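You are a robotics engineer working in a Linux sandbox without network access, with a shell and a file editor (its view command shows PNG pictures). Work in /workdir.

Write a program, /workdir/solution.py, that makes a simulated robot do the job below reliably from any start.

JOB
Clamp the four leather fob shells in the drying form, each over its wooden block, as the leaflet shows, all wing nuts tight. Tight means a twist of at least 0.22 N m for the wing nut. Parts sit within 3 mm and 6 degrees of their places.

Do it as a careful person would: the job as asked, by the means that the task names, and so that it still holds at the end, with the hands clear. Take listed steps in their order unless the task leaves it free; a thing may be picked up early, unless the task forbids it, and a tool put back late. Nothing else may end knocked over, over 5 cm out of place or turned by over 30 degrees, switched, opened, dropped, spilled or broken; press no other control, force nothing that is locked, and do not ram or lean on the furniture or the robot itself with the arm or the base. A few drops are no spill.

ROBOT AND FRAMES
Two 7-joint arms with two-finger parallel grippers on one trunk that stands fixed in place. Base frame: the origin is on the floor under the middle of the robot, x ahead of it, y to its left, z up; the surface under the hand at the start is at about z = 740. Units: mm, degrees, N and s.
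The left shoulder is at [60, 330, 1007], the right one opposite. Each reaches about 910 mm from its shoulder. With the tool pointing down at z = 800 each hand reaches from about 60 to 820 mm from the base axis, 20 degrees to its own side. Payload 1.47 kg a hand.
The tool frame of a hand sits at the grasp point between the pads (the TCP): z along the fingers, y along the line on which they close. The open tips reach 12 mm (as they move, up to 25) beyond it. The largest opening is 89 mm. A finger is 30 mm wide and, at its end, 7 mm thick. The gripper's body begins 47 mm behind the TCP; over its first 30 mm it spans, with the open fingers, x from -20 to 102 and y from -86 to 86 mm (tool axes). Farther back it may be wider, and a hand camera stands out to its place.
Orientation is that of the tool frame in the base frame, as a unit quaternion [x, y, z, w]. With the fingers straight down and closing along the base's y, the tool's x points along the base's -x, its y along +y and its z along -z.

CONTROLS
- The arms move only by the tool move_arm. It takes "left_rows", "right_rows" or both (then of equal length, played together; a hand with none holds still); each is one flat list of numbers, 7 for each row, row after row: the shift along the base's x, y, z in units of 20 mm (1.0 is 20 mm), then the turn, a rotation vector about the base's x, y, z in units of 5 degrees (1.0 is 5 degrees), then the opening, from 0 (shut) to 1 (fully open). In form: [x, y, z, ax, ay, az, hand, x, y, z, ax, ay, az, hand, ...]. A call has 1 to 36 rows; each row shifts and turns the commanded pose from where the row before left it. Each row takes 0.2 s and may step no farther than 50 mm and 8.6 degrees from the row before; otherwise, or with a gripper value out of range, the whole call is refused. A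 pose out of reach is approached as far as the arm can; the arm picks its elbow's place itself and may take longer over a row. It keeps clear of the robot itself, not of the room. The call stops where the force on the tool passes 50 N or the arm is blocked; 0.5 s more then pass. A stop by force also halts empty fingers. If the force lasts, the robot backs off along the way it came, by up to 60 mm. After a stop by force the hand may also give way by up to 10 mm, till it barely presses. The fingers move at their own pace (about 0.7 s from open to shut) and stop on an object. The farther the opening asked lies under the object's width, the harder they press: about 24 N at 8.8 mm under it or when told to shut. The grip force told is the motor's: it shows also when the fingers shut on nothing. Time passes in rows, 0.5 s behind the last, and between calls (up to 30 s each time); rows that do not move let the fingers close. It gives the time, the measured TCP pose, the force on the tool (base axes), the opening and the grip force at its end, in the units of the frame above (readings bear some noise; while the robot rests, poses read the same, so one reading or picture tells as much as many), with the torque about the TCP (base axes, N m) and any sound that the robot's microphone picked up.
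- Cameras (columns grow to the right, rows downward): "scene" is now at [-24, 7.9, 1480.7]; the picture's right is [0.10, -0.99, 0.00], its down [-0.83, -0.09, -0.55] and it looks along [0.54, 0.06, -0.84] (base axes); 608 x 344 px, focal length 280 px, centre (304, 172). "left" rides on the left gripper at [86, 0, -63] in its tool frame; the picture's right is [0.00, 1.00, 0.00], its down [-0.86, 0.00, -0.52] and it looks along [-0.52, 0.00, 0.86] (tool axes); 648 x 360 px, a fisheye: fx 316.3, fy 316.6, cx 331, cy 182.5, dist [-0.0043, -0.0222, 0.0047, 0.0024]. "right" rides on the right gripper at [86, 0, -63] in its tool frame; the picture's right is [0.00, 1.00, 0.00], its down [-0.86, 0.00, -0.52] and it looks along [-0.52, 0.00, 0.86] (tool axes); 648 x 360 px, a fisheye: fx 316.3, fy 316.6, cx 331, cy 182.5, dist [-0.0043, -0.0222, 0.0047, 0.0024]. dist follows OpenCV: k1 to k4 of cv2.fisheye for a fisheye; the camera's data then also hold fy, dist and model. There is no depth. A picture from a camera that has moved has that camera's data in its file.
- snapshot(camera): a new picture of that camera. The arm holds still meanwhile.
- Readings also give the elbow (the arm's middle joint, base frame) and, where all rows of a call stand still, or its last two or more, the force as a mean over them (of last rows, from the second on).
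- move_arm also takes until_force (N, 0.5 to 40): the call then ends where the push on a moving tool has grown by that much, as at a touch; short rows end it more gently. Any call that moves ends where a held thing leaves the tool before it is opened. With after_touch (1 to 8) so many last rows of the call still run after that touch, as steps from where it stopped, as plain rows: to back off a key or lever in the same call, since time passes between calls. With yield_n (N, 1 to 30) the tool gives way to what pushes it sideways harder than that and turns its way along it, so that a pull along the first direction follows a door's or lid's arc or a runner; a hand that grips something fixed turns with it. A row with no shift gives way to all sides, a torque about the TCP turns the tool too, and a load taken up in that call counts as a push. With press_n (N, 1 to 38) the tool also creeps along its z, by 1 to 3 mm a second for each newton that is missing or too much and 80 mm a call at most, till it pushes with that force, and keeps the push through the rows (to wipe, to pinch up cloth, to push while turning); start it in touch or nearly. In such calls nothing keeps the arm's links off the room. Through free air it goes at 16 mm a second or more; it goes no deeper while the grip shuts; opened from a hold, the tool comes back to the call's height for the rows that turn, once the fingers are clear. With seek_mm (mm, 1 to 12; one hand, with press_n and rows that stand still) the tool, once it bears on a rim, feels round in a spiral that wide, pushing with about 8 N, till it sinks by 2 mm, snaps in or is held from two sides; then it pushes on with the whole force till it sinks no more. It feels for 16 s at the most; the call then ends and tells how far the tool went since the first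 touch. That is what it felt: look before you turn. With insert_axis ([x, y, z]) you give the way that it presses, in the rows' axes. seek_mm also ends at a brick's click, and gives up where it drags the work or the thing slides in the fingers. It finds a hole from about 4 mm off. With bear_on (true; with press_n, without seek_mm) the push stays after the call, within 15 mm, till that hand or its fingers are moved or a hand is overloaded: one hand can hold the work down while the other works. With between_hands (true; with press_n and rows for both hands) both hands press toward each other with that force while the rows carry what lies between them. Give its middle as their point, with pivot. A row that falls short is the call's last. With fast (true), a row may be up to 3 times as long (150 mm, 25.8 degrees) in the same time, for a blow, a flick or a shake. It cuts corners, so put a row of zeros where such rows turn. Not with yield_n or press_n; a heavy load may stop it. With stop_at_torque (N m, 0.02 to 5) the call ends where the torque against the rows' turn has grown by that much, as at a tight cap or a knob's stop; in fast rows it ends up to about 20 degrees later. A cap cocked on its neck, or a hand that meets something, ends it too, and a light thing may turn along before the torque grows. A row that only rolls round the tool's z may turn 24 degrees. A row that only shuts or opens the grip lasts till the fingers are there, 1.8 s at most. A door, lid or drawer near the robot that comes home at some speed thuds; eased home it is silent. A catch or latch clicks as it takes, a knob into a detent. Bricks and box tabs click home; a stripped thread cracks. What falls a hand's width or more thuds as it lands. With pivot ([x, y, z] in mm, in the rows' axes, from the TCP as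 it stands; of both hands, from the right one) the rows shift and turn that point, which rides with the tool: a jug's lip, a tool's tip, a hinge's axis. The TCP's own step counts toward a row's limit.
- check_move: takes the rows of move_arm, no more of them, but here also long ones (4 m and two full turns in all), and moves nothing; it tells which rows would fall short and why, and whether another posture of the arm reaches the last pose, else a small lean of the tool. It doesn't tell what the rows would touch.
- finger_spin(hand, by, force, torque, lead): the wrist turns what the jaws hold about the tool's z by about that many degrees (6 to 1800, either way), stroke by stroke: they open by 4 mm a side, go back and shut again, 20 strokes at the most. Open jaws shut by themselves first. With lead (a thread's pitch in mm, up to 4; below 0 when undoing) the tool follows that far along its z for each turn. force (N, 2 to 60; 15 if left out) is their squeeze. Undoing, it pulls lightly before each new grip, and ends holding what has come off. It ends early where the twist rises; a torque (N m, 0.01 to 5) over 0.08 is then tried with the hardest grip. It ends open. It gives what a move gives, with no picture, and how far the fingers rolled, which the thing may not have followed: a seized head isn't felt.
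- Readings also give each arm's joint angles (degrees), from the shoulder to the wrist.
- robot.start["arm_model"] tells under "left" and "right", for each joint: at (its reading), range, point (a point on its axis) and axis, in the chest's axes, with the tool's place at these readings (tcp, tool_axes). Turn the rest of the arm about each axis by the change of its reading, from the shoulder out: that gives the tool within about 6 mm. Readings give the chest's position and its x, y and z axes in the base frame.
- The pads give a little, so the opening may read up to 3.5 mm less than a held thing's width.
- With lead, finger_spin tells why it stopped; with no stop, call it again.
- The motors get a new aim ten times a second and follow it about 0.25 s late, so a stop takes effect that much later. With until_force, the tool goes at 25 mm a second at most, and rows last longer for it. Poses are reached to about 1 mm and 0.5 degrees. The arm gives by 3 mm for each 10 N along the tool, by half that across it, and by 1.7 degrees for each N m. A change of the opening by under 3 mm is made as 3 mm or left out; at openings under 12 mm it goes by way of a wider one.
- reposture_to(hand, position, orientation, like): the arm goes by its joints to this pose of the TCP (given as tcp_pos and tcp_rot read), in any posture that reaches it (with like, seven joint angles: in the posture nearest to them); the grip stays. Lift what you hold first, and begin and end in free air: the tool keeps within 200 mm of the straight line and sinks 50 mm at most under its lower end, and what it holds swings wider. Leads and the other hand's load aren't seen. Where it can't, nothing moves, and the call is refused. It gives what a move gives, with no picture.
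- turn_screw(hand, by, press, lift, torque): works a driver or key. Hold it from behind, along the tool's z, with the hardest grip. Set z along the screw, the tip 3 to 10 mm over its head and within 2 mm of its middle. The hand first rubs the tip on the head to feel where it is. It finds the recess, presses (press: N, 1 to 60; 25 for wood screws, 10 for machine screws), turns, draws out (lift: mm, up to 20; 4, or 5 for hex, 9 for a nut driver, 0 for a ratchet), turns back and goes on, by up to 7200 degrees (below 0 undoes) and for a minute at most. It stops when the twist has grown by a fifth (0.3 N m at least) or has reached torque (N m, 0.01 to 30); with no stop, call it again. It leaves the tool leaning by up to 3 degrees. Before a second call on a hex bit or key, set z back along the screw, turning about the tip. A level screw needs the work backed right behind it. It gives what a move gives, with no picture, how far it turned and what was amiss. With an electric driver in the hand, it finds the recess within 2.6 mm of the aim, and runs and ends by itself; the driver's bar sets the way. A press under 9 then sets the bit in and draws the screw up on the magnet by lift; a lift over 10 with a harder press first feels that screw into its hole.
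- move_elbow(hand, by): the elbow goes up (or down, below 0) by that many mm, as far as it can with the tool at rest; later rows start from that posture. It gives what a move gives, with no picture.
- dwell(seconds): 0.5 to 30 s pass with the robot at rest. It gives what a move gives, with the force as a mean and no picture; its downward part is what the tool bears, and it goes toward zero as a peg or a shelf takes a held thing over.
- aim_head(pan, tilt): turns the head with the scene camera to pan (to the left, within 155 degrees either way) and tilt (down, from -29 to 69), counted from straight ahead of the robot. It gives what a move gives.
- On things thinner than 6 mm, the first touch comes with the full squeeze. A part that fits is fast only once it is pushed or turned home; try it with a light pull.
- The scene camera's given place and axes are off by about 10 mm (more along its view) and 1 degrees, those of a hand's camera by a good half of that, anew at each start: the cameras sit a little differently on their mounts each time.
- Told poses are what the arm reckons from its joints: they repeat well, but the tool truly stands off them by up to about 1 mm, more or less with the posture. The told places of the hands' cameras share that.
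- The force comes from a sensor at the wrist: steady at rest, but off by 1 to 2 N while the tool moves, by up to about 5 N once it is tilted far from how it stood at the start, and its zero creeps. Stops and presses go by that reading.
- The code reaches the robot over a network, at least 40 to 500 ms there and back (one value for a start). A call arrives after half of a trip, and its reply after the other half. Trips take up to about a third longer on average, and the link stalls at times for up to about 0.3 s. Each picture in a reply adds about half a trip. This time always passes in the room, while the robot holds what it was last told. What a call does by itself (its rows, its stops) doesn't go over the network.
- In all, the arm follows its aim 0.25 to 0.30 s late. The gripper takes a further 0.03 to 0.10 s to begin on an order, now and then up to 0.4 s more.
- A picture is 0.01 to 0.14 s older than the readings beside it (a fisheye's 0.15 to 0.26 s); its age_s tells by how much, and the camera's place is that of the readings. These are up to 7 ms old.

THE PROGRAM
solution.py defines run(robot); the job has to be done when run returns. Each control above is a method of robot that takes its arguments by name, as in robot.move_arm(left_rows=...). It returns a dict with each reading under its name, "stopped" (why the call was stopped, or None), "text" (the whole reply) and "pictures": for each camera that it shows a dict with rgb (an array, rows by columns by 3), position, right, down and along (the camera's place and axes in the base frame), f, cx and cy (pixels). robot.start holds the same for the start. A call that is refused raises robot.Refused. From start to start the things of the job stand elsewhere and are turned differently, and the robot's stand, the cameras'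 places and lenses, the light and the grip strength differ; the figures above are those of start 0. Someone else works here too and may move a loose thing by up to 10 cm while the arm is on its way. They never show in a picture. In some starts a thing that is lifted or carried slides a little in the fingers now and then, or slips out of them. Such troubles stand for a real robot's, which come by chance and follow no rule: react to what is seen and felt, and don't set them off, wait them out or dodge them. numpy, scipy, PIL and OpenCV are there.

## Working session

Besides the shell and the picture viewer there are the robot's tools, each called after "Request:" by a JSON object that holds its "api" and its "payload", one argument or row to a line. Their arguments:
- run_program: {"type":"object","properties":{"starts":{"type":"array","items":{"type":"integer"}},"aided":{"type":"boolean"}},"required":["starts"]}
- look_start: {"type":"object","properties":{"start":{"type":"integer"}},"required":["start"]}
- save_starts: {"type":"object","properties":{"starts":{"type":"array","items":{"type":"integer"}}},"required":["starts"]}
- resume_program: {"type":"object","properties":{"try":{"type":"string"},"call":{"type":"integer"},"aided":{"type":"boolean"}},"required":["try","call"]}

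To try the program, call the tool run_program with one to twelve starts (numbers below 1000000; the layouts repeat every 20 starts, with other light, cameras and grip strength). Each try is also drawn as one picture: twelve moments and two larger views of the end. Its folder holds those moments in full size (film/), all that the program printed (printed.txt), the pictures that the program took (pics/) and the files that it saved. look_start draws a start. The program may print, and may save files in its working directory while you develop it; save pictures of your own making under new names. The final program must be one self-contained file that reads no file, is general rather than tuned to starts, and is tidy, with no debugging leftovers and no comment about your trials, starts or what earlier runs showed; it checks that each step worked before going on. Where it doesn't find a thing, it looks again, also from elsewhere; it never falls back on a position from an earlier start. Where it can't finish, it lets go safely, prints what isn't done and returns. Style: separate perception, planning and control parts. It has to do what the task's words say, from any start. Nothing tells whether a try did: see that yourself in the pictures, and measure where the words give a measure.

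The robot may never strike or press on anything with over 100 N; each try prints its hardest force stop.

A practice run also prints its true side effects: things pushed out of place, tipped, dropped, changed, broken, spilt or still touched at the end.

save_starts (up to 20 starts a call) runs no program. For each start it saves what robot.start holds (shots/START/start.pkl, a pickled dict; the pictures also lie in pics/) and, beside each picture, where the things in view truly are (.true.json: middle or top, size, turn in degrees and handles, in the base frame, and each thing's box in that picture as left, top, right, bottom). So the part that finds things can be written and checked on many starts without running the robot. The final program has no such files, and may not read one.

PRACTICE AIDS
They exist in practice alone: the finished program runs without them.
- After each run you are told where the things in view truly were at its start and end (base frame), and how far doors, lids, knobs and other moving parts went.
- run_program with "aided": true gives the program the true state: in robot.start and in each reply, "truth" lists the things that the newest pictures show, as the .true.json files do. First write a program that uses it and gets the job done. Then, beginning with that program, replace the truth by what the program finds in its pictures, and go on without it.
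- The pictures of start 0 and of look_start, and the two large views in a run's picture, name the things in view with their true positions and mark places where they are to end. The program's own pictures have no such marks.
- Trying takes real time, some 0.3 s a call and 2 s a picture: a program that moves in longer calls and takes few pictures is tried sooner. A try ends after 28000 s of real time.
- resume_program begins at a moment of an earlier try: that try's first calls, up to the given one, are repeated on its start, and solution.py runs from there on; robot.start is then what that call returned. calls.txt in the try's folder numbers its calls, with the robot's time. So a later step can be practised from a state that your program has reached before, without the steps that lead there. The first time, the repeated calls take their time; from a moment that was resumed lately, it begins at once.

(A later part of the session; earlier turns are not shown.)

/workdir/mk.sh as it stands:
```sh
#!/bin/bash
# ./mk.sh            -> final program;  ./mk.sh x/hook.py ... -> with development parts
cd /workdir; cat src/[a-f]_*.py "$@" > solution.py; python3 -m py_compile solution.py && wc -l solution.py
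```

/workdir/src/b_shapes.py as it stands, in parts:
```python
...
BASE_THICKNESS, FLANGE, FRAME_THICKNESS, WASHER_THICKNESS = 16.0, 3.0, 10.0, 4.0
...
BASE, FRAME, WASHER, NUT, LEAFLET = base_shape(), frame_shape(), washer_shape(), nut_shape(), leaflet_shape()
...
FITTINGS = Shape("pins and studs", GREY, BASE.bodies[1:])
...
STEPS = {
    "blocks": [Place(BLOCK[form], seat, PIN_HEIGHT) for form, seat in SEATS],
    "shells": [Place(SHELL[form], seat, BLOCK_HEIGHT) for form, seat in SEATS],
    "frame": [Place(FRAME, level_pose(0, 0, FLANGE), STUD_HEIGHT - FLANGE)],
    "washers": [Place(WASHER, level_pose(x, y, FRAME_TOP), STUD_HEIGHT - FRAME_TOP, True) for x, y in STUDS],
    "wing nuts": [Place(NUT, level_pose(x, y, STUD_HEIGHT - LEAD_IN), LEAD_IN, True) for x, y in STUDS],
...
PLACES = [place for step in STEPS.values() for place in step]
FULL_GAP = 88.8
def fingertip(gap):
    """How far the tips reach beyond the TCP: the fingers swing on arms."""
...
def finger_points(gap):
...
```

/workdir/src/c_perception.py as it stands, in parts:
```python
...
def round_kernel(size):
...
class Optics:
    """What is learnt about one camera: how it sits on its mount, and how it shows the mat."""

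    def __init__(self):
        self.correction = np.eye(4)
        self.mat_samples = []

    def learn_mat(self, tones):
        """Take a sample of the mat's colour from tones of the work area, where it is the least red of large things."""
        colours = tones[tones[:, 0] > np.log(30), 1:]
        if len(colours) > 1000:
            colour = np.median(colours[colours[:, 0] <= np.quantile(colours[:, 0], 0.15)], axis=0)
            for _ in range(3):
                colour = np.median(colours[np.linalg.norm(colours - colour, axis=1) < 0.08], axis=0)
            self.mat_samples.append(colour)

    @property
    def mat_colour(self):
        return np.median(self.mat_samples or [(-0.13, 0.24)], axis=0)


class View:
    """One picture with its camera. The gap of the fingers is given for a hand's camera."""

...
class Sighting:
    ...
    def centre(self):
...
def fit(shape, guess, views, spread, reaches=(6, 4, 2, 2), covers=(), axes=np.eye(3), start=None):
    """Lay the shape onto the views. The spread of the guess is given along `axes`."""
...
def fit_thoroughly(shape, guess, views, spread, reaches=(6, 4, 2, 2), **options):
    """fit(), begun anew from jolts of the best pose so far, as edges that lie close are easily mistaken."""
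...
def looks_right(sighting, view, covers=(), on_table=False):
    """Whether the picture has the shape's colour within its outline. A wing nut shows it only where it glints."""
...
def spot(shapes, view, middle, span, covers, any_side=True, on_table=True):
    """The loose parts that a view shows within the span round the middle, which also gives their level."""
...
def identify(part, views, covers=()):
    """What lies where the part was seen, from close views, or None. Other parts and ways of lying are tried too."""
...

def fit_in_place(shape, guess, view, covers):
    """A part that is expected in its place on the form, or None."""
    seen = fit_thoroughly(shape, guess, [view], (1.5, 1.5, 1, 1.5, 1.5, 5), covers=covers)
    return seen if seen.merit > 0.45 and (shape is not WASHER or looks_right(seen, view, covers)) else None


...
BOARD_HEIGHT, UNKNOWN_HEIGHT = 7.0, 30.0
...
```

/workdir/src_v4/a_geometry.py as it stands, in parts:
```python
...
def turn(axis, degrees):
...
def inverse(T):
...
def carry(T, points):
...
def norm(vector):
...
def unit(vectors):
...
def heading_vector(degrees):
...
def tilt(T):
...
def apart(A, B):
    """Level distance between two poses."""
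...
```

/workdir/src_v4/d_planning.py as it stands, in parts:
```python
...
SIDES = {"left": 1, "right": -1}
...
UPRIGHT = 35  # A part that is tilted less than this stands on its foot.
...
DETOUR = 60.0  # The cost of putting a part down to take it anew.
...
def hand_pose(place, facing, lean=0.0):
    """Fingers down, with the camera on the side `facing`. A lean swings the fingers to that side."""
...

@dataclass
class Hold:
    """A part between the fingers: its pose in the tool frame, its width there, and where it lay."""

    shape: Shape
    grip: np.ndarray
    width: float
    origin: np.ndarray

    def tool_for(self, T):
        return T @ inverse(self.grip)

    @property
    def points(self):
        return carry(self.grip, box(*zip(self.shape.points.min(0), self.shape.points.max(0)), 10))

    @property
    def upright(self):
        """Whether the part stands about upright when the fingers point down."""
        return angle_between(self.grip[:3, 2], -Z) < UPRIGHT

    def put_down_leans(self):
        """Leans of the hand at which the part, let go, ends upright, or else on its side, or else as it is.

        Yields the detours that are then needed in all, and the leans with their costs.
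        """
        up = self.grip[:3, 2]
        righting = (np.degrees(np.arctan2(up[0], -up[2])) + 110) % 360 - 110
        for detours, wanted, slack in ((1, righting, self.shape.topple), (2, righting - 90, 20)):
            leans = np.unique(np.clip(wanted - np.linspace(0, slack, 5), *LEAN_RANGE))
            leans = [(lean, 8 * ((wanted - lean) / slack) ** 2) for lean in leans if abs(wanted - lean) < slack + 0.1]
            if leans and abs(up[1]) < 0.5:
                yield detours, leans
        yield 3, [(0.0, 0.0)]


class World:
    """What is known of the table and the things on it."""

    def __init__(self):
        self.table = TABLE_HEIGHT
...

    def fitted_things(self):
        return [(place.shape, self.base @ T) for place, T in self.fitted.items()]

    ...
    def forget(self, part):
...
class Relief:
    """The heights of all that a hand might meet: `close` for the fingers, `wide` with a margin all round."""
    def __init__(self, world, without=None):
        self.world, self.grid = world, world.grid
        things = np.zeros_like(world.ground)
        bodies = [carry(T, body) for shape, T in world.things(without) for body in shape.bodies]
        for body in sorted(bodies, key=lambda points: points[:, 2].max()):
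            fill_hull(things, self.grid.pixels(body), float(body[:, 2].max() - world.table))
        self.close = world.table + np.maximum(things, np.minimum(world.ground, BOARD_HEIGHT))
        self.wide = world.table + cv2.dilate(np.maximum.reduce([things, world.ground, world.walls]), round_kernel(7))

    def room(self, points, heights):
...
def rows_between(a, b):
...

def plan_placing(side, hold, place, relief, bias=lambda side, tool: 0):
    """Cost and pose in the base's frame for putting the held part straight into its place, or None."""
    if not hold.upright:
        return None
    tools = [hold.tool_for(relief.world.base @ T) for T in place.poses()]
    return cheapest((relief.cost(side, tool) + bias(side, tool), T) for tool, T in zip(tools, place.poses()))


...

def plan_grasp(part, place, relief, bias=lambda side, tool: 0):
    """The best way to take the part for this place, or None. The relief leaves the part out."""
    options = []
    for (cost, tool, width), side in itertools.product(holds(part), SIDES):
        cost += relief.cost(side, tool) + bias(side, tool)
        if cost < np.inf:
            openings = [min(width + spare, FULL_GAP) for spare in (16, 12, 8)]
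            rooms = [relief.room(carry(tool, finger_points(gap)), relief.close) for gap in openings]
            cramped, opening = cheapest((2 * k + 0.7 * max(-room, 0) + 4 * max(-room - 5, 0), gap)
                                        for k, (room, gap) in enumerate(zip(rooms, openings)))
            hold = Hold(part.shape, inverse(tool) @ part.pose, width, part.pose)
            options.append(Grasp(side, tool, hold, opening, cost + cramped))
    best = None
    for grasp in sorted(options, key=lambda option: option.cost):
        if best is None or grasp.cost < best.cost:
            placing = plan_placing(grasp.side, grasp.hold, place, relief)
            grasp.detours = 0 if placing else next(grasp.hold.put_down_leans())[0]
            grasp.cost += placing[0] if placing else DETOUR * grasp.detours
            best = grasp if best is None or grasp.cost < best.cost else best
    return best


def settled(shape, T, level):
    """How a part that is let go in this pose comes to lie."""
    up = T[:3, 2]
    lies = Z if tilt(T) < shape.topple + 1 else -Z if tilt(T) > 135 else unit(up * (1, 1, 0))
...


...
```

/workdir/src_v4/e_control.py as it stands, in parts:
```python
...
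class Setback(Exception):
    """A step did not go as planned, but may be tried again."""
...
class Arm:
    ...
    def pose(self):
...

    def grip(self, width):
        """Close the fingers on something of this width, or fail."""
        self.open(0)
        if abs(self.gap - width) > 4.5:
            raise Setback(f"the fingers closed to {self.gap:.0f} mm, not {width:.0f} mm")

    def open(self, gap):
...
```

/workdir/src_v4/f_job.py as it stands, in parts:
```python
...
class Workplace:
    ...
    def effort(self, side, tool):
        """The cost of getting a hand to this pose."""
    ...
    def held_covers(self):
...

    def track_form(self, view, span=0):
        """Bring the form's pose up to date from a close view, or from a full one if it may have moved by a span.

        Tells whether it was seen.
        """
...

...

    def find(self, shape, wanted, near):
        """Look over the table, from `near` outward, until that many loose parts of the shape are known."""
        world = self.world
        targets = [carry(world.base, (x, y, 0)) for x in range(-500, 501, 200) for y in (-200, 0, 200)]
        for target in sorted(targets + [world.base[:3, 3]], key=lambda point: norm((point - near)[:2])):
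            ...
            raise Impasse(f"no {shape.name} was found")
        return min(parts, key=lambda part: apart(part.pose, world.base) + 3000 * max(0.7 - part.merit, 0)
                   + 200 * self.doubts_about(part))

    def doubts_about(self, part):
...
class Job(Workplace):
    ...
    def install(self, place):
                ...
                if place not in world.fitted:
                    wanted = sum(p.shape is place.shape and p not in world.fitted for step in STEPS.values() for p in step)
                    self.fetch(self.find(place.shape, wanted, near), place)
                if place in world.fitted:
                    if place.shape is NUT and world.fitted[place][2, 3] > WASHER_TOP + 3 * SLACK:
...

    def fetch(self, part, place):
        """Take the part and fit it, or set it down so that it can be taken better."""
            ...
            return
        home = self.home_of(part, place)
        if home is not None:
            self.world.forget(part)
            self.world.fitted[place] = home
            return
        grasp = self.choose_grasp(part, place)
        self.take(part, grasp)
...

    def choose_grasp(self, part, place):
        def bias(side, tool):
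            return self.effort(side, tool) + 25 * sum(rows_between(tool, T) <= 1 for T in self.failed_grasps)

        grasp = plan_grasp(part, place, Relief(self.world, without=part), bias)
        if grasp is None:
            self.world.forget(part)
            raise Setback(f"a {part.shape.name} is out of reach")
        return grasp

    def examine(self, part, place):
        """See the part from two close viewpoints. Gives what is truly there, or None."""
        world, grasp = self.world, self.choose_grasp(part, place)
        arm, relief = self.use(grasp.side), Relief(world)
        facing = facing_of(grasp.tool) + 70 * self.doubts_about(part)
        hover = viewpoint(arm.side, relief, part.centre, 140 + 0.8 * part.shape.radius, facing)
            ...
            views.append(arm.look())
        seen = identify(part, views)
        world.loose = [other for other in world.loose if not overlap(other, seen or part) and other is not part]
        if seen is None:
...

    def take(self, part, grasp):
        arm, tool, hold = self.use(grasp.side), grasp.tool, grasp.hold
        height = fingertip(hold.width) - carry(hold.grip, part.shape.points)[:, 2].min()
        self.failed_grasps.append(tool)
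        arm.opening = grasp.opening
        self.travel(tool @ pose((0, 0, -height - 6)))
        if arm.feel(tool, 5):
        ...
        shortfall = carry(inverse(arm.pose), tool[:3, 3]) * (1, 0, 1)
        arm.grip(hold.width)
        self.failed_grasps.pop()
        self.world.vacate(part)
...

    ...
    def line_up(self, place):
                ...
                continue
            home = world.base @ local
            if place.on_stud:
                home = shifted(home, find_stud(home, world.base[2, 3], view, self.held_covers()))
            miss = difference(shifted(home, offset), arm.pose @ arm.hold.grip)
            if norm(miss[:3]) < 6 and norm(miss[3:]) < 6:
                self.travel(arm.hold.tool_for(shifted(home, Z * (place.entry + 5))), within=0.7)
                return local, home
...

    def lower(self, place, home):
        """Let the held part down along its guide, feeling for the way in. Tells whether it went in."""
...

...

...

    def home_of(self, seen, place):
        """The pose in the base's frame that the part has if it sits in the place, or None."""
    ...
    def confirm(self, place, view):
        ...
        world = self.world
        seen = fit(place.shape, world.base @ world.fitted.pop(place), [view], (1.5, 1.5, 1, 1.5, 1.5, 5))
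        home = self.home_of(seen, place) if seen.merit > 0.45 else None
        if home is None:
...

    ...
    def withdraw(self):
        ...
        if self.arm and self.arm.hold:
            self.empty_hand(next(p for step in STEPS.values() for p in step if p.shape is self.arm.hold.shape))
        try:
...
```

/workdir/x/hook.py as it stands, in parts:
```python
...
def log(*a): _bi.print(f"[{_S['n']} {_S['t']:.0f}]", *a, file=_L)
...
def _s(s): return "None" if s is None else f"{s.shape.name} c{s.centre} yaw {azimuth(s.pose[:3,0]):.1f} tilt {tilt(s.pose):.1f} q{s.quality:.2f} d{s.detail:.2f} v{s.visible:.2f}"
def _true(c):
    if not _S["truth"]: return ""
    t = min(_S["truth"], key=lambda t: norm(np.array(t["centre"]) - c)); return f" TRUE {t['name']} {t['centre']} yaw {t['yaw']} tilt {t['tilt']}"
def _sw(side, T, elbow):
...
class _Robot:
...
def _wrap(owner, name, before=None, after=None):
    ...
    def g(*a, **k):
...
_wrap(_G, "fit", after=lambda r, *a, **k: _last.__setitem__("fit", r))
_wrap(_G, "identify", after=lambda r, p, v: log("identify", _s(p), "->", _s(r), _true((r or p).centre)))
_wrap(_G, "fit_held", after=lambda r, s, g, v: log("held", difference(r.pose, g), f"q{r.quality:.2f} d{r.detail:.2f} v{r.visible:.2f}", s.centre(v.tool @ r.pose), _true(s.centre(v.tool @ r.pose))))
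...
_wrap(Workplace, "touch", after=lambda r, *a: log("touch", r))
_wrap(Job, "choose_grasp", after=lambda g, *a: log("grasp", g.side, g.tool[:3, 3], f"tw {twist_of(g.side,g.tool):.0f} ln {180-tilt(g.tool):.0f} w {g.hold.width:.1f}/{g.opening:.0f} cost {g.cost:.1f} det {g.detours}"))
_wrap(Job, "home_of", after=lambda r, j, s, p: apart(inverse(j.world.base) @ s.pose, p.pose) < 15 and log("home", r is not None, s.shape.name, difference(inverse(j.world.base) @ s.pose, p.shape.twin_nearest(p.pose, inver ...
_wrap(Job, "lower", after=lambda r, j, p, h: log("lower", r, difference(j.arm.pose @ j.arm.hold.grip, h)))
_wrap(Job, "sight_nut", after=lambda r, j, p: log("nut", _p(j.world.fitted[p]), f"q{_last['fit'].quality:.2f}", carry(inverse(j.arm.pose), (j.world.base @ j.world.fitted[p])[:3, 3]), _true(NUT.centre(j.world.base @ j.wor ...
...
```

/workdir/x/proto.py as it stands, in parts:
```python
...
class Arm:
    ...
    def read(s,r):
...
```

```bash
cd /workdir; cp -r src src_v5; python3 - <<'EOF'
import re
def sub(path, old, new):
    s = open(path).read(); assert s.count(old) == 1, (path, s.count(old), old[:60]); open(path, "w").write(s.replace(old, new))
P = "src/d_planning.py"
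sub(P, """        self.close = world.table + np.maximum(things, np.minimum(world.ground, BOARD_HEIGHT))
""", """        self.close = world.table + np.maximum(cv2.dilate(things, round_kernel(3)), np.minimum(world.ground, BOARD_HEIGHT))
""")
s = open(P).read()
a, b = s.index("@dataclass\nclass Grasp:"), s.index("def plan_placing(")
s = s[:a] + '''@dataclass
class Grasp:
    side: str
    tool: np.ndarray
    hold: Hold
    opening: float
    cost: float
    cramped: float  # The share of the cost that comes from things under the fingers.
    detours: int = 0
    rough: bool = False


def pinch(part, approach, height, ahead, lean):
    """The tool's pose and the part's width, for fingers that go along the approach's z to a height over the foot."""
    local = carry(inverse(approach) @ part.pose, part.shape.points)
    depth = local[:, 2].max() - height
    between = local[(np.abs(local[:, 0] - ahead) < 15) & (local[:, 2] < depth), 1]
    width, middle = np.ptp(between), (between.min() + between.max()) / 2
    tip = pose((ahead, middle, depth - 5 * abs(np.sin(np.radians(lean)))), turn(Y, lean))
    return approach @ tip @ pose((10 * np.sign(lean), 0, -fingertip(width))), width


def holds(part):
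    """Cost, tool pose and width for each way to take the part so that it sits firmly between the pads."""
    shape, T = part.shape, part.pose
    standing = tilt(T) < (10 if shape is WASHER else UPRIGHT)
    if shape in (FRAME, WASHER):
        styles = [(0, 0, 0), (0, 25, 14), (0, -18, 14)] if shape is WASHER else [(0, 0, 0)]
    elif standing:
        styles = [(0, 0, 0), (0.35, 0, 10), (-0.35, 0, 10), (0, 25, 14), (0, -18, 14)]
    else:
        styles = [(0.8 if tilt(T) < 135 else 0, 0, 0), (0.4, -30, 18), (0, 0, 14), (0, 25, 14)]
    closings = [(T[:3, :3] @ heading_vector(heading), cost) for heading, cost in shape.closings]
    if shape in (NUT, WASHER) and not standing:
        closings = [(unit(T[:3, 0] * (1, 1, 0) if shape is NUT else np.cross(Z, T[:3, 2])), 0)]
    elif UPRIGHT <= tilt(T) < 135:
        closings.append((unit(T[:3, 2] * (1, 1, 0)), 10))
    height = shape.grip_height + FLANGE * (shape.dome is not None) if standing else 0.5
    for (across, cost), sign, (offset, lean, more) in itertools.product(closings, (1, -1), styles):
        if abs(across[2]) < 0.6:
            down = -T[:3, 2] if standing else unit(across * across[2] - Z)
            axes = np.column_stack([np.cross(sign * across, down), sign * across, down])
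            approach = pose(carry(T, shape.waist if standing else shape.middle), axes)
            length = np.ptp(carry(T, shape.points) @ axes[:, 0])
            yield cost + more, *pinch(part, approach, height, offset * length / 2, lean)


def rough_holds(part):
    """Like holds(), with any pinch that will do to move the part out of an awkward spot."""
    for facing, ahead, lean in itertools.product(range(0, 360, 20), (0, -6, 6, -12, 12), (0, 25, -20)):
        tool, width = pinch(part, hand_pose(part.centre, facing), 0.5, ahead, lean)
        yield abs(ahead) / 2 + abs(lean) / 5 + width / 10, tool, width


''' + s[b:]
a, b = s.index("def plan_grasp("), s.index("def settled(")
s = s[:a] + '''def possible_grasps(part, ways, relief, bias):
    """The ways of holding the part that an arm can carry out, cheapest first. The relief leaves the part out."""
    grasps = []
    for (cost, tool, width), side in itertools.product(ways, SIDES):
        cost += relief.cost(side, tool) + bias(side, tool) if width < FULL_GAP - 8 else np.inf
        if cost < np.inf:
            hold = Hold(part.shape, inverse(tool) @ part.pose, width, part.pose)
            openings = np.minimum(width + np.array([16, 12, 8]), FULL_GAP)
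            lost = np.maximum([-relief.room(carry(tool, finger_points(gap)), relief.close) for gap in openings], 0)
            cramped = (0, 2, 4) + 0.7 * lost + 4 * np.maximum(lost - 5, 0) + 20 * np.minimum(lost / hold.depth, 1) ** 2
            grasps.append(Grasp(side, tool, hold, openings[cramped.argmin()], cost + cramped.min(), cramped.min()))
    return sorted(grasps, key=lambda grasp: grasp.cost)


def plan_grasp(part, place, relief, bias=lambda side, tool: 0):
    """The best way to take the part for this place, or None."""
    best = None
    for grasp in possible_grasps(part, holds(part), relief, bias):
        if best is None or grasp.cost < best.cost:
            placing = plan_placing(grasp.side, grasp.hold, place, relief)
            grasp.detours = 0 if placing else next(grasp.hold.put_down_leans())[0]
            grasp.cost += placing[0] if placing else DETOUR * grasp.detours
            best = grasp if best is None or grasp.cost < best.cost else best
    return best


def plan_rough_grasp(part, relief, bias=lambda side, tool: 0):
    """The best rough hold in which nothing but the part can come between the fingers, or None."""
    for grasp in possible_grasps(part, rough_holds(part), relief, bias):
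        swept = np.vstack([finger_points(gap) for gap in np.arange(0, grasp.hold.width, 14)])
        if relief.room(carry(grasp.tool, swept), relief.close) > -BOARD_HEIGHT - 2:
            grasp.detours, grasp.rough = 1, True
            return grasp
    return None


''' + s[b:]
open(P, "w").write(s)
sub(P, """    @property
    def upright(self):""", """    @property
    def depth(self):
        \"\"\"How far the fingertips reach past the part's nearest point.\"\"\"
        return fingertip(self.width) - carry(self.grip, self.shape.points)[:, 2].min()

    @property
    def upright(self):""")

C = "src/c_perception.py"
sub(C, '''def fit_in_place(shape, guess, view, covers):
    """A part that is expected in its place on the form, or None."""
    seen = fit_thoroughly(shape, guess, [view], (1.5, 1.5, 1, 1.5, 1.5, 5), covers=covers)
    return seen if seen.merit > 0.45 and (shape is not WASHER or looks_right(seen, view, covers)) else None
''', '''def fit_in_place(shape, guess, view, covers):
    """A part that is expected in its place on the form."""
    return fit_thoroughly(shape, guess, [view], (1.5, 1.5, 1, 1.5, 1.5, 5), covers=covers)
''')

E = "src/e_control.py"
sub(E, '''    def grip(self, width):
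        """Close the fingers on something of this width, or fail."""
        self.open(0)
        if abs(self.gap - width) > 4.5:''', '''    def grip(self, width, or_less=False):
        """Close the fingers on something of this width, or fail."""
        self.open(0)
        if not (2 if or_less else width - 4.5) <= self.gap <= width + 4.5:''')

J = "src/f_job.py"
sub(J, '''    def find(self, shape, wanted, near):
        """Look over the table, from `near` outward, until that many loose parts of the shape are known."""
        world = self.world
''', '''    def find(self, place, near):
        """A loose part for the place. The table is looked over, from `near` outward, until enough of them are known."""
        world, shape = self.world, place.shape
        wanted = len(world.open_places(shape))
''')
sub(J, '''        return min(parts, key=lambda part: apart(part.pose, world.base) + 3000 * max(0.7 - part.merit, 0)
                   + 200 * self.doubts_about(part))
''', '''
        def remoteness(part):
            way = -500 if apart(part.pose, world.base @ place.pose) < 10 else apart(part.pose, world.base)
            return way + 3000 * max(0.7 - part.merit, 0) + 200 * self.doubts_about(part)

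        return min(parts, key=remoteness)
''')
sub(J, '''                    wanted = sum(p.shape is place.shape and p not in world.fitted for step in STEPS.values() for p in step)
                    self.fetch(self.find(place.shape, wanted, near), place)
''', '''                    self.fetch(self.find(place, near), place)
''')
sub(J, '''        home = self.home_of(part, place)
        if home is not None:
            self.world.forget(part)
            self.world.fitted[place] = home
            return
''', '''        for other in self.world.open_places(part.shape):
            home = self.home_of(part, other)
            if home is not None:
                self.world.forget(part)
                self.world.fitted[other] = home
                return
''')
sub(J, '''    def choose_grasp(self, part, place):
        def bias(side, tool):
            return self.effort(side, tool) + 25 * sum(rows_between(tool, T) <= 1 for T in self.failed_grasps)

        grasp = plan_grasp(part, place, Relief(self.world, without=part), bias)
        if grasp is None:
''', '''    def choose_grasp(self, part, place):
        """A firm grasp, or else a rough one where the part lies awkwardly."""
        relief = Relief(self.world, without=part)
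        failed = [T for T in self.failed_grasps if norm(T[:2, 3] - part.centre[:2]) < 25]

        def bias(side, tool):
            return self.effort(side, tool) + 25 * sum(rows_between(tool, T) <= 1 for T in failed)

        grasp = plan_grasp(part, place, relief, bias)
        cramped = np.inf if grasp is None or len(failed) % 5 >= 3 else grasp.cramped
        if cramped > 25:
            rough = plan_rough_grasp(part, relief, bias)
            grasp = rough if rough and rough.cramped < cramped - 20 else grasp
        if grasp is None:
''')
sub(J, "        seen = identify(part, views)\n", "        seen = identify(part, views, self.stud_covers(part.shape))\n")
sub(J, '''        height = fingertip(hold.width) - carry(hold.grip, part.shape.points)[:, 2].min()
''', '')
sub(J, "tool @ pose((0, 0, -height - 6))", "tool @ pose((0, 0, -hold.depth - 6))")
sub(J, "        arm.grip(hold.width)\n", "        arm.grip(hold.width, or_less=grasp.rough)\n")
sub(J, '''            home = world.base @ local
            if place.on_stud:
''', '''            home = world.base @ local
            if place.shape is WASHER and self.has_washer(home, view):
                world.fitted[place] = local
                raise Setback("the stud has its washer already")
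            if place.on_stud:
''')
sub(J, '''    def lower(self, place, home):''', '''    def has_washer(self, home, view):
        covers = self.held_covers() + self.stud_covers(WASHER)
        seen = fit_in_place(WASHER, home, view, covers)
        return seen.merit > 0.6 and norm(seen.pose[:3, 3] - home[:3, 3]) < 3 and looks_right(seen, view, covers)

    def lower(self, place, home):''')
sub(J, '''        seen = fit(place.shape, world.base @ world.fitted.pop(place), [view], (1.5, 1.5, 1, 1.5, 1.5, 5))
''', '''        seen = fit_in_place(place.shape, world.base @ world.fitted.pop(place), view, self.stud_covers(place.shape))
''')
sub(J, '''    def track_form(self, view, span=0):''', '''    def stud_covers(self, shape):
        """A washer is the one part of which the studs hide much."""
        return [(FITTINGS, self.world.base)] if shape is WASHER else []

    def track_form(self, view, span=0):''')
sub(J, "next(p for step in STEPS.values() for p in step if p.shape is self.arm.hold.shape)", "next(place for place in PLACES if place.shape is self.arm.hold.shape)")
sub(P, '''    def fitted_things(self):''', '''    def open_places(self, shape):
        return [place for place in PLACES if place.shape is shape and place not in self.fitted]

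    def fitted_things(self):''')
H = "x/hook.py"
sub(H, "yaw {t['yaw']} tilt {t['tilt']}", "yaw {t.get('yaw')} tilt {t.get('tilt')}")
sub(H, "lambda r, p, v: log(\"identify\"", "lambda r, p, v, *c: log(\"identify\"")
sub(H, "det {g.detours}", "det {g.detours} cr {g.cramped:.1f} rough {g.rough}")
sub(H, "_wrap(Job, \"lower\"", "_wrap(Job, \"has_washer\", after=lambda r, *a: log(\"has_washer\", r, _s(_last['fit'])))\n_wrap(Job, \"lower\"")
EOF
./mk.sh x/hook.py; cat t32.py; cat lib.py; awk 'length > 120 {print FILENAME": "FNR": "length}' src/*.py
```

```text
2242 solution.py
"""Offline planning over all layouts, from the logs of earlier runs."""
from lib import *
import re
from multiprocessing import Pool
SH={s.name:s for s in SMALL_PARTS+[FRAME]}
def nums(t): return [float(x) for x in t.split()]
def folder(l):
    c=[d for d in sorted(glob.glob('runs/01[345]_start*')) if int(d.split('start')[1])%20==l]
    return max(c,key=lambda d:(len(set(re.findall(r'== install (.*) real',open(d+'/log.txt').read()))),d))
def world_of(l):
    d=folder(l); txt=open(d+'/log.txt').read(); w=World()
    f=sorted(glob.glob(d+'/pics/*scene.png'))[1]; p=json.load(open(f[:-4]+'.json')); p['rgb']=cv2.imread(f)[...,::-1].copy()
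    v=View(p,Optics()); w.fence_in(table_corners(v,w.grid,740))
    m=re.search(r'form True \[[^]]*\] \[([^]]*)\] yaw (\S+)',txt); w.base=level_pose(*nums(m[1])[:2],756,float(m[2]))
    count={}; want={'frame':1,'washer':4,'wing nut':4}
    for blk in txt.split('== install')[1:]:
        m=re.search(r'identify .*? -> (.*?) c\[([^]]*)\] yaw (\S+) tilt (\S+)',blk)
        if not m: continue
        sh=SH[m[1]]; c=np.array(nums(m[2])); R=turn(Z,float(m[3]))@turn(X,float(m[4])); T=pose(0,R); T=shifted(T,c-sh.centre(T))
        s=Sighting(sh,T,1,1,1)
        if not any(overlap(s,o) for o in w.loose) and count.get(m[1],0)<want.get(m[1],2): w.loose.append(s); count[m[1]]=count.get(m[1],0)+1
    w.leaflet=find_large(LEAFLET,v,w.base[:3,3]+(250,0,-16),350,w.things()[:1],yaws=(-40,41),spread=(25,25,3,.1,1,6)).pose
    w.map_ground(v)
    if hasattr(w,'parking'): w.parking={sd:parking(sd,Relief(w)) for sd in SIDES}
    return w
def sim(s):
    res=[]
    cur='left'; w=world_of(s); pull=plan_pull(w); w.base=shifted(w.base,-X*pull); rel=Relief(w)
    res.append(f'layout {s} parts {len(w.loose)} pull {pull} spots {[len(rel.free_spots(r)) for r in (41,50,64)]} park {[parking(sd,rel)[:2,3].round().tolist() for sd in SIDES]}')
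    for name,places in STEPS.items():
        out=[]
        for pl in places:
            c=[p for p in w.loose if p.shape is pl.shape]
            if not c: continue
            part=min(c,key=lambda p:apart(p.pose,w.base)); o=''
            for k in range(4):
                rel=Relief(w,part); g=plan_grasp(part,pl,rel,lambda sd,T:4*(sd!=cur)); cur=g.side if g else cur
                if g is None: o+=' NONE%s'%part.centre; w.forget(part); break
                o+=g.side[0]+str(g.detours)
                w.vacate(part)
                if g.detours==0:
                    c,L=plan_placing(g.side,g.hold,pl,rel); o+='(%.0f)'%g.cost; w.fitted[pl]=L; break
                goal=plan_put_down(g.side,g.tool,g.hold,pl,rel)
                if goal is None: o+='NOPUT'; break
                part=Sighting(part.shape,settled(part.shape,goal@g.hold.grip,740),1,1,1); w.loose.append(part)
            out.append(o)
        res.append(' '.join(out))
    rel=Relief(w); res.append(str([(lambda p:p and p[1][0]+str(round(p[0])))(plan_strokes(pl,rel)) for pl in STEPS['wing nuts']]))
    return res[0]+'\n      '+' | '.join(res[1:])
if __name__=='__main__':
    cv2.setNumThreads(1)
    with Pool(os.cpu_count()) as p:
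        for r in p.imap(sim,[int(a) for a in sys.argv[1:]] or range(20)): print(r,flush=True)
import pickle,json,glob,os,sys,time
for f in sorted(glob.glob('/workdir/src/[a-f]_*.py')): exec(compile(open(f).read(),f,'exec'))
def loadp(f):
    d=pickle.load(open(f,'rb')); return list(d['pictures'].values())[0]
def save(n,im): cv2.imwrite('/workdir/v/'+n+'.png',np.ascontiguousarray(im[...,::-1]) if im.ndim==3 else im)
def draw(view,items,sc=1.5,mask=False,im=None):
    im=np.clip(view.rgb,0,255).astype(np.uint8) if im is None else im
    im=cv2.resize((255*(im/255.)**.8).astype(np.uint8),None,fx=sc,fy=sc,interpolation=cv2.INTER_CUBIC)
    if mask:
        m=cv2.resize(view.hidden(),None,fx=sc,fy=sc)>.5; im[cv2.Canny(m.astype(np.uint8)*255,50,100)>0]=(255,0,0)
    for sh,T in items:
        P,n,K=contour(sh,T,view); uv=view.project(carry(T,P))
        for u in uv:
            x,y=np.round((u+.5)*sc-.5).astype(int)
            if 0<=x<im.shape[1] and 0<=y<im.shape[0]: im[y:y+1+(sc>2),x:x+1+(sc>2)]=(0,255,255)
    return im
np.set_printoptions(precision=2,suppress=True,linewidth=200)
def truth_of(s):
    T={}
    for f in glob.glob(f'/workdir/shots/{s}/pics/*.true.json'):
        d=json.load(open(f))
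        for t in (d if isinstance(d,list) else d['things']): T[(t['name'],tuple(t['centre']))]=t
    return list(T.values())
def load_view(f,optics):
    d=pickle.load(open(f,'rb')); p=list(d['pictures'].values())[0]
    if 'correction' in d and np.abs(d['correction']-np.eye(4)).max()>0: optics.correction=d['correction']
    return View(p,optics,d.get('gap'))
def views_of(s,side,names):
    o=Optics(); return [load_view(f'/workdir/runs/009_start{s}/{side}_{n}.pkl',o) for n in names]
_optics={}
def run_view(run,n):
    """View for snapshot call n of a run folder, with the optics' mat colour learnt from the earlier pictures."""
    d=f'/workdir/runs/{run}'
    looks=sorted(int(os.path.basename(f)[4:-3]) for f in glob.glob(d+'/look*.pk'))
    pics=sorted(f for f in glob.glob(d+'/pics/*.png') if 'scene' not in f and '/000_' not in f)
    def pic(f):
        p=json.load(open(f[:-4]+'.json')); p['rgb']=cv2.imread(f)[...,::-1].copy(); return p
    f=pics[looks.index(n)]; side=f.split('_')[-1][:-4]
    if (run,side) not in _optics:
        o=_optics[run,side]=Optics()
        for g in [g for g in pics if side in os.path.basename(g)][:14]: View(pic(g),o)
    o=copy.copy(_optics[run,side]); o.mat_samples=list(o.mat_samples)
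    m=pickle.load(open(f'{d}/look{n}.pk','rb')); o.correction=m['correction']
    v=View(pic(f),o,m['gap']); v.meta=m; v.raw=pic(f)['rgb']; return v
def crop(view,items,centre,half=55,sc=4):
    u=view.project(np.array(centre,float)); im=draw(view,items,sc,im=getattr(view,'raw',None))
    im=cv2.copyMakeBorder(im,half*sc,half*sc,half*sc,half*sc,cv2.BORDER_CONSTANT)
    x,y=np.clip(np.round(u*sc).astype(int),0,np.array(view.size)*sc); return im[y:y+2*half*sc,x:x+2*half*sc]
def grid(ims,cols):
    ims=list(ims)+[np.zeros_like(ims[0])]*(-len(ims)%cols)
    return np.vstack([np.hstack(ims[i:i+cols]) for i in range(0,len(ims),cols)])
src/c_perception.py: 239: 122
src/d_planning.py: 171: 122
src/d_planning.py: 179: 122
src/f_job.py: 191: 127
src/f_job.py: 198: 123
src/f_job.py: 478: 124
```

```bash
cd /workdir; nproc; time python3 t32.py
```

```text
2
layout 0 parts 17 pull 0 spots [88, 80, 63] park [[398.0, 421.0], [377.0, -478.0]]
      l0(1) l0(2) l0(4) l0(3) | l0(1) l0(3) l0(16) l0(5) | l0(1) | r0(5) r0(2) r0(6) r0(7) | r1r0(0) r0(3) r1r0(1) r0(1) | ['r0', 'r0', 'l0', 'l0']
layout 1 parts 17 pull 0 spots [87, 65, 50] park [[398.0, 421.0], [377.0, -478.0]]
      l0(4) l0(3) l0(4) l0(2) | l0(1) l0(2) l0(7) l0(7) | r0(9) | r0(2) r0(5) r0(7) r0(7) | r0(2) r1r0(1) r1r0(2) r0(0) | ['r2', 'l0', 'l1', 'l0']
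layout 2 parts 17 pull 0 spots [98, 76, 44] park [[377.0, 478.0], [409.0, -361.0]]
      l0(4) l0(9) l0(5) l0(20) | l0(2) l0(5) l0(17) l0(1) | l0(3) | r0(6) r0(4) r0(7) r0(7) | r0(3) r3r1r0(1) r1r0(1) r0(0) | ['r0', 'r0', 'l0', 'l0']
layout 3 parts 16 pull 0 spots [106, 78, 59] park [[377.0, 478.0], [409.0, -361.0]]
      l0(5) l0(1) l0(0) l0(4) | l0(0) l0(2) l0(15) l0(2) | l0(2) | r0(4) r0(5) r0(2) r0(17) | r0(1) r0(6) r1r0(0) | ['r0', 'l0', 'l0', 'l0']
layout 4 parts 17 pull 0 spots [111, 89, 67] park [[377.0, 478.0], [409.0, -361.0]]
      l0(6) l0(2) l0(0) l0(0) | l0(0) l0(1) l0(2) l0(1) | l0(1) | r0(7) l0(9) l0(0) l0(14) | r0(8) r0(30) r1r0(0) r1l0(6) | ['r3', 'l0', 'r0', 'l0']
layout 5 parts 8 pull 30 spots [104, 77, 58] park [[398.0, 421.0], [377.0, -478.0]]
      l0(1) r0(22) l0(16) l0(4) | l0(1) l0(21) l0(12) l0(1) |  |  |  | ['r0', 'l0', 'r0', 'l6']
layout 6 parts 17 pull 0 spots [107, 88, 64] park [[377.0, 478.0], [409.0, -361.0]]
      l0(2) l0(2) l0(7) l0(4) | l0(1) l0(1) l0(8) l0(5) | l0(3) | r0(5) r0(2) r0(5) r0(16) | l1l0(0) r0(6) r0(3) r1r0(14) | ['l0', 'r0', 'l0', 'l0']
layout 7 parts 17 pull 0 spots [99, 86, 58] park [[377.0, 478.0], [398.0, -421.0]]
      l0(7) l0(1) l0(9) l0(15) | l0(0) l0(1) l0(2) l0(3) | l0(1) | r0(4) r0(7) r0(2) l0(18) | r0(4) r0(8) r1r0(1) r1r0(16) | ['r0', 'l0', 'l0', 'l0']
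layout 8 parts 17 pull 0 spots [90, 82, 67] park [[377.0, 478.0], [409.0, -361.0]]
      l0(2) l0(1) l0(3) l0(5) | l0(0) l0(0) l0(2) l0(2) | l0(2) | r0(4) r0(15) r0(2) r0(18) | r1r0(0) r1r0(15) r0(1) r0(42) | ['r0', 'l0', 'l0', 'l0']
layout 9 parts 17 pull 0 spots [98, 79, 50] park [[377.0, 478.0], [409.0, -361.0]]
      l0(1) l0(2) l0(19) l0(8) | l0(1) l0(7) l0(9) l0(5) | l0(2) | r0(4) r0(2) r0(4) r0(17) | l1l0(3) r0(6) r0(3) r1r0(15) | ['r0', 'l0', 'l0', 'l0']
layout 10 parts 17 pull 0 spots [112, 98, 69] park [[398.0, 421.0], [377.0, -478.0]]
      r0(8) r0(10) r0(0) l0(8) | l0(1) l0(16) l0(3) l0(2) | l0(1) | r0(4) r0(1) r0(3) r0(10) | r0(1) r1r0(1) r0(2) r3r1r0(6) | ['r0', 'r0', 'r0', 'l0']
layout 11 parts 17 pull 0 spots [105, 80, 55] park [[377.0, 478.0], [398.0, -421.0]]
      l0(8) l0(3) l0(1) l0(19) | l0(2) l0(1) l0(3) l0(6) | l0(5) | l0(1) l0(1) r0(10) r0(8) | l1l0(1) r0(4) r0(2) r0(4) | ['l0', 'r0', 'l0', 'l0']
layout 12 parts 17 pull 0 spots [90, 74, 58] park [[409.0, 361.0], [377.0, -478.0]]
      l0(24) l0(5) l0(4) l0(1) | l0(1) l0(6) l0(4) l0(1) | l0(0) | r0(5) r0(2) r0(5) r0(6) | r1r0(1) r1r0(1) r0(0) r0(0) | ['r0', 'r0', 'r1', 'l0']
layout 13 parts 17 pull 0 spots [101, 78, 48] park [[377.0, 478.0], [398.0, -421.0]]
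      l0(7) l0(7) l0(3) l0(4) | l0(2) l0(2) l0(18) l0(8) | r0(4) | r0(2) r0(4) r0(7) r0(9) | r0(3) r0(4) r3r1r0(0) r1r0(2) | ['l0', 'r0', 'l0', 'l0']
layout 14 parts 17 pull 0 spots [78, 64, 40] park [[377.0, 478.0], [409.0, -361.0]]
      l0(0) l0(1) l0(1) l0(3) | l0(0) l0(1) l0(18) l0(3) | l0(1) | r0(5) l0(11) l0(0) l0(15) | r0(6) r0(28) r1r0(0) r1l0(5) | ['r1', 'l0', 'l0', 'l0']
layout 15 parts 17 pull 0 spots [101, 77, 51] park [[398.0, 421.0], [377.0, -478.0]]
      l0(4) l0(5) l0(4) l0(4) | l0(1) l0(0) l0(5) l0(5) | l0(0) | r0(5) r0(2) r0(4) r0(7) | r1r0(0) r0(3) r0(0) r3r1r0(2) | ['r0', 'r0', 'l0', 'l0']
layout 16 parts 17 pull 0 spots [112, 88, 68] park [[377.0, 478.0], [409.0, -361.0]]
      l0(1) l0(1) l0(4) l0(4) | l0(1) l0(0) l0(2) l0(4) | l0(3) | r0(5) r0(2) r0(5) r0(16) | r1r0(1) r0(2) r0(3) r1r0(15) | ['r0', 'l0', 'l0', 'l0']
layout 17 parts 17 pull 0 spots [81, 72, 50] park [[377.0, 478.0], [409.0, -361.0]]
      l0(5) l0(2) l0(4) l0(4) | l0(1) l0(0) l0(4) l0(4) | l0(3) | r0(5) r0(2) r0(5) r0(17) | r1r0(0) r0(2)  NONE[192.6 174.2 747.6] r1r0(15) | ['l0', 'l0', 'l0', 'l0']
layout 18 parts 17 pull 0 spots [103, 81, 72] park [[377.0, 478.0], [377.0, -478.0]]
      r0(8) r0(3) l0(6) l0(2) | l0(1) l0(7) l0(10) l0(5) | l0(1) | r0(5) r0(2) r0(5) r0(8) |  NONE[ 631.8 -187.7  748.4] r0(1) r0(3) r1r0(2) | ['r0', 'r0', 'l0', 'l0']
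layout 19 parts 17 pull 0 spots [120, 108, 77] park [[377.0, 478.0], [398.0, -421.0]]
      l0(4) l0(4) l0(1) l0(4) | l0(0) l0(0) l0(9) l0(3) | l0(1) | r0(4) r0(8) r0(2) r0(18) | l1l0(4) r0(12) r0(2) r1r0(16) | ['r0', 'l0', 'r0', 'l0']
real	0m21.385s
user	0m39.191s
sys	0m0.792s
```

```bash
cd /workdir; for f in c_perception:239 d_planning:171 d_planning:179 f_job:191 f_job:198 f_job:478; do sed -n "${f#*:}p" src/${f%:*}.py; done; ls runs | tail -30; grep -n "identify\|grasp\|PRINT" runs/017_start149/log.txt | tail -20
```

```text
        response = np.choose(self.styles[:, None], [contrast, -brighter, 2 * groove, 3 * hue - brighter, brighter, slope])
        self.close = world.table + np.maximum(cv2.dilate(things, round_kernel(3)), np.minimum(world.ground, BOARD_HEIGHT))
        return self.room(np.vstack([carry(tool, HAND_POINTS), carry(tool, more_points), wrist + WRIST_POINTS]), self.wide)
            view = self.look_at((*target[:2], world.table), distance, 18, facing=np.copysign(90, target[1] - world.base[1, 3]))
            world.note(spot(shapes, view, middle, 140, [(FITTINGS, world.base), (LEAFLET, world.leaflet)], on_table=False))
        fits = apart(local, home) < 2.5 and lowest - 2.5 < local[2, 3] < home[2, 3] + 2.5 and max(turned, tilt(local)) < 5.5
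013_start109
013_start110
013_start111
014_start102
014_start105
014_start111
015_start112
015_start113
015_start114
015_start115
015_start116
015_start117
015_start118
015_start119
015_start120
015_start122
015_start125
015_start131
017_start141
017_start142
017_start143
017_start144
017_start145
017_start146
017_start147
017_start148
017_start149
017_start150
017_start151
017_start154
1112:[609 952] PRINT Trying again, as a wing nut is out of reach.
1125:[615 960] SETBACK in choose_grasp a wing nut is out of reach
1126:[615 960] PRINT Trying again, as a wing nut is out of reach.
1140:[621 968] SETBACK in choose_grasp a wing nut is out of reach
1141:[621 968] PRINT Trying again, as a wing nut is out of reach.
1154:[627 977] SETBACK in choose_grasp a wing nut is out of reach
1155:[627 977] PRINT Trying again, as a wing nut is out of reach.
1168:[633 985] SETBACK in choose_grasp a wing nut is out of reach
1169:[633 985] PRINT Trying again, as a wing nut is out of reach.
1183:[639 993] SETBACK in choose_grasp a wing nut is out of reach
1184:[639 993] PRINT Trying again, as a wing nut is out of reach.
1197:[645 1001] SETBACK in choose_grasp a wing nut is out of reach
1198:[645 1001] PRINT Trying again, as a wing nut is out of reach.
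1211:[651 1010] SETBACK in choose_grasp a wing nut is out of reach
1212:[651 1010] PRINT Trying again, as a wing nut is out of reach.
1226:[657 1018] SETBACK in choose_grasp a wing nut is out of reach
1227:[657 1018] PRINT Trying again, as a wing nut is out of reach.
1240:[663 1026] PRINT Stopping, as a wing nut could not be fitted.
1244:[665 1032] PRINT Not done: 4 of 4 wing nuts not fitted.
1245:[665 1032] PRINT Not done: 4 of 4 wing nuts not tightened.
```

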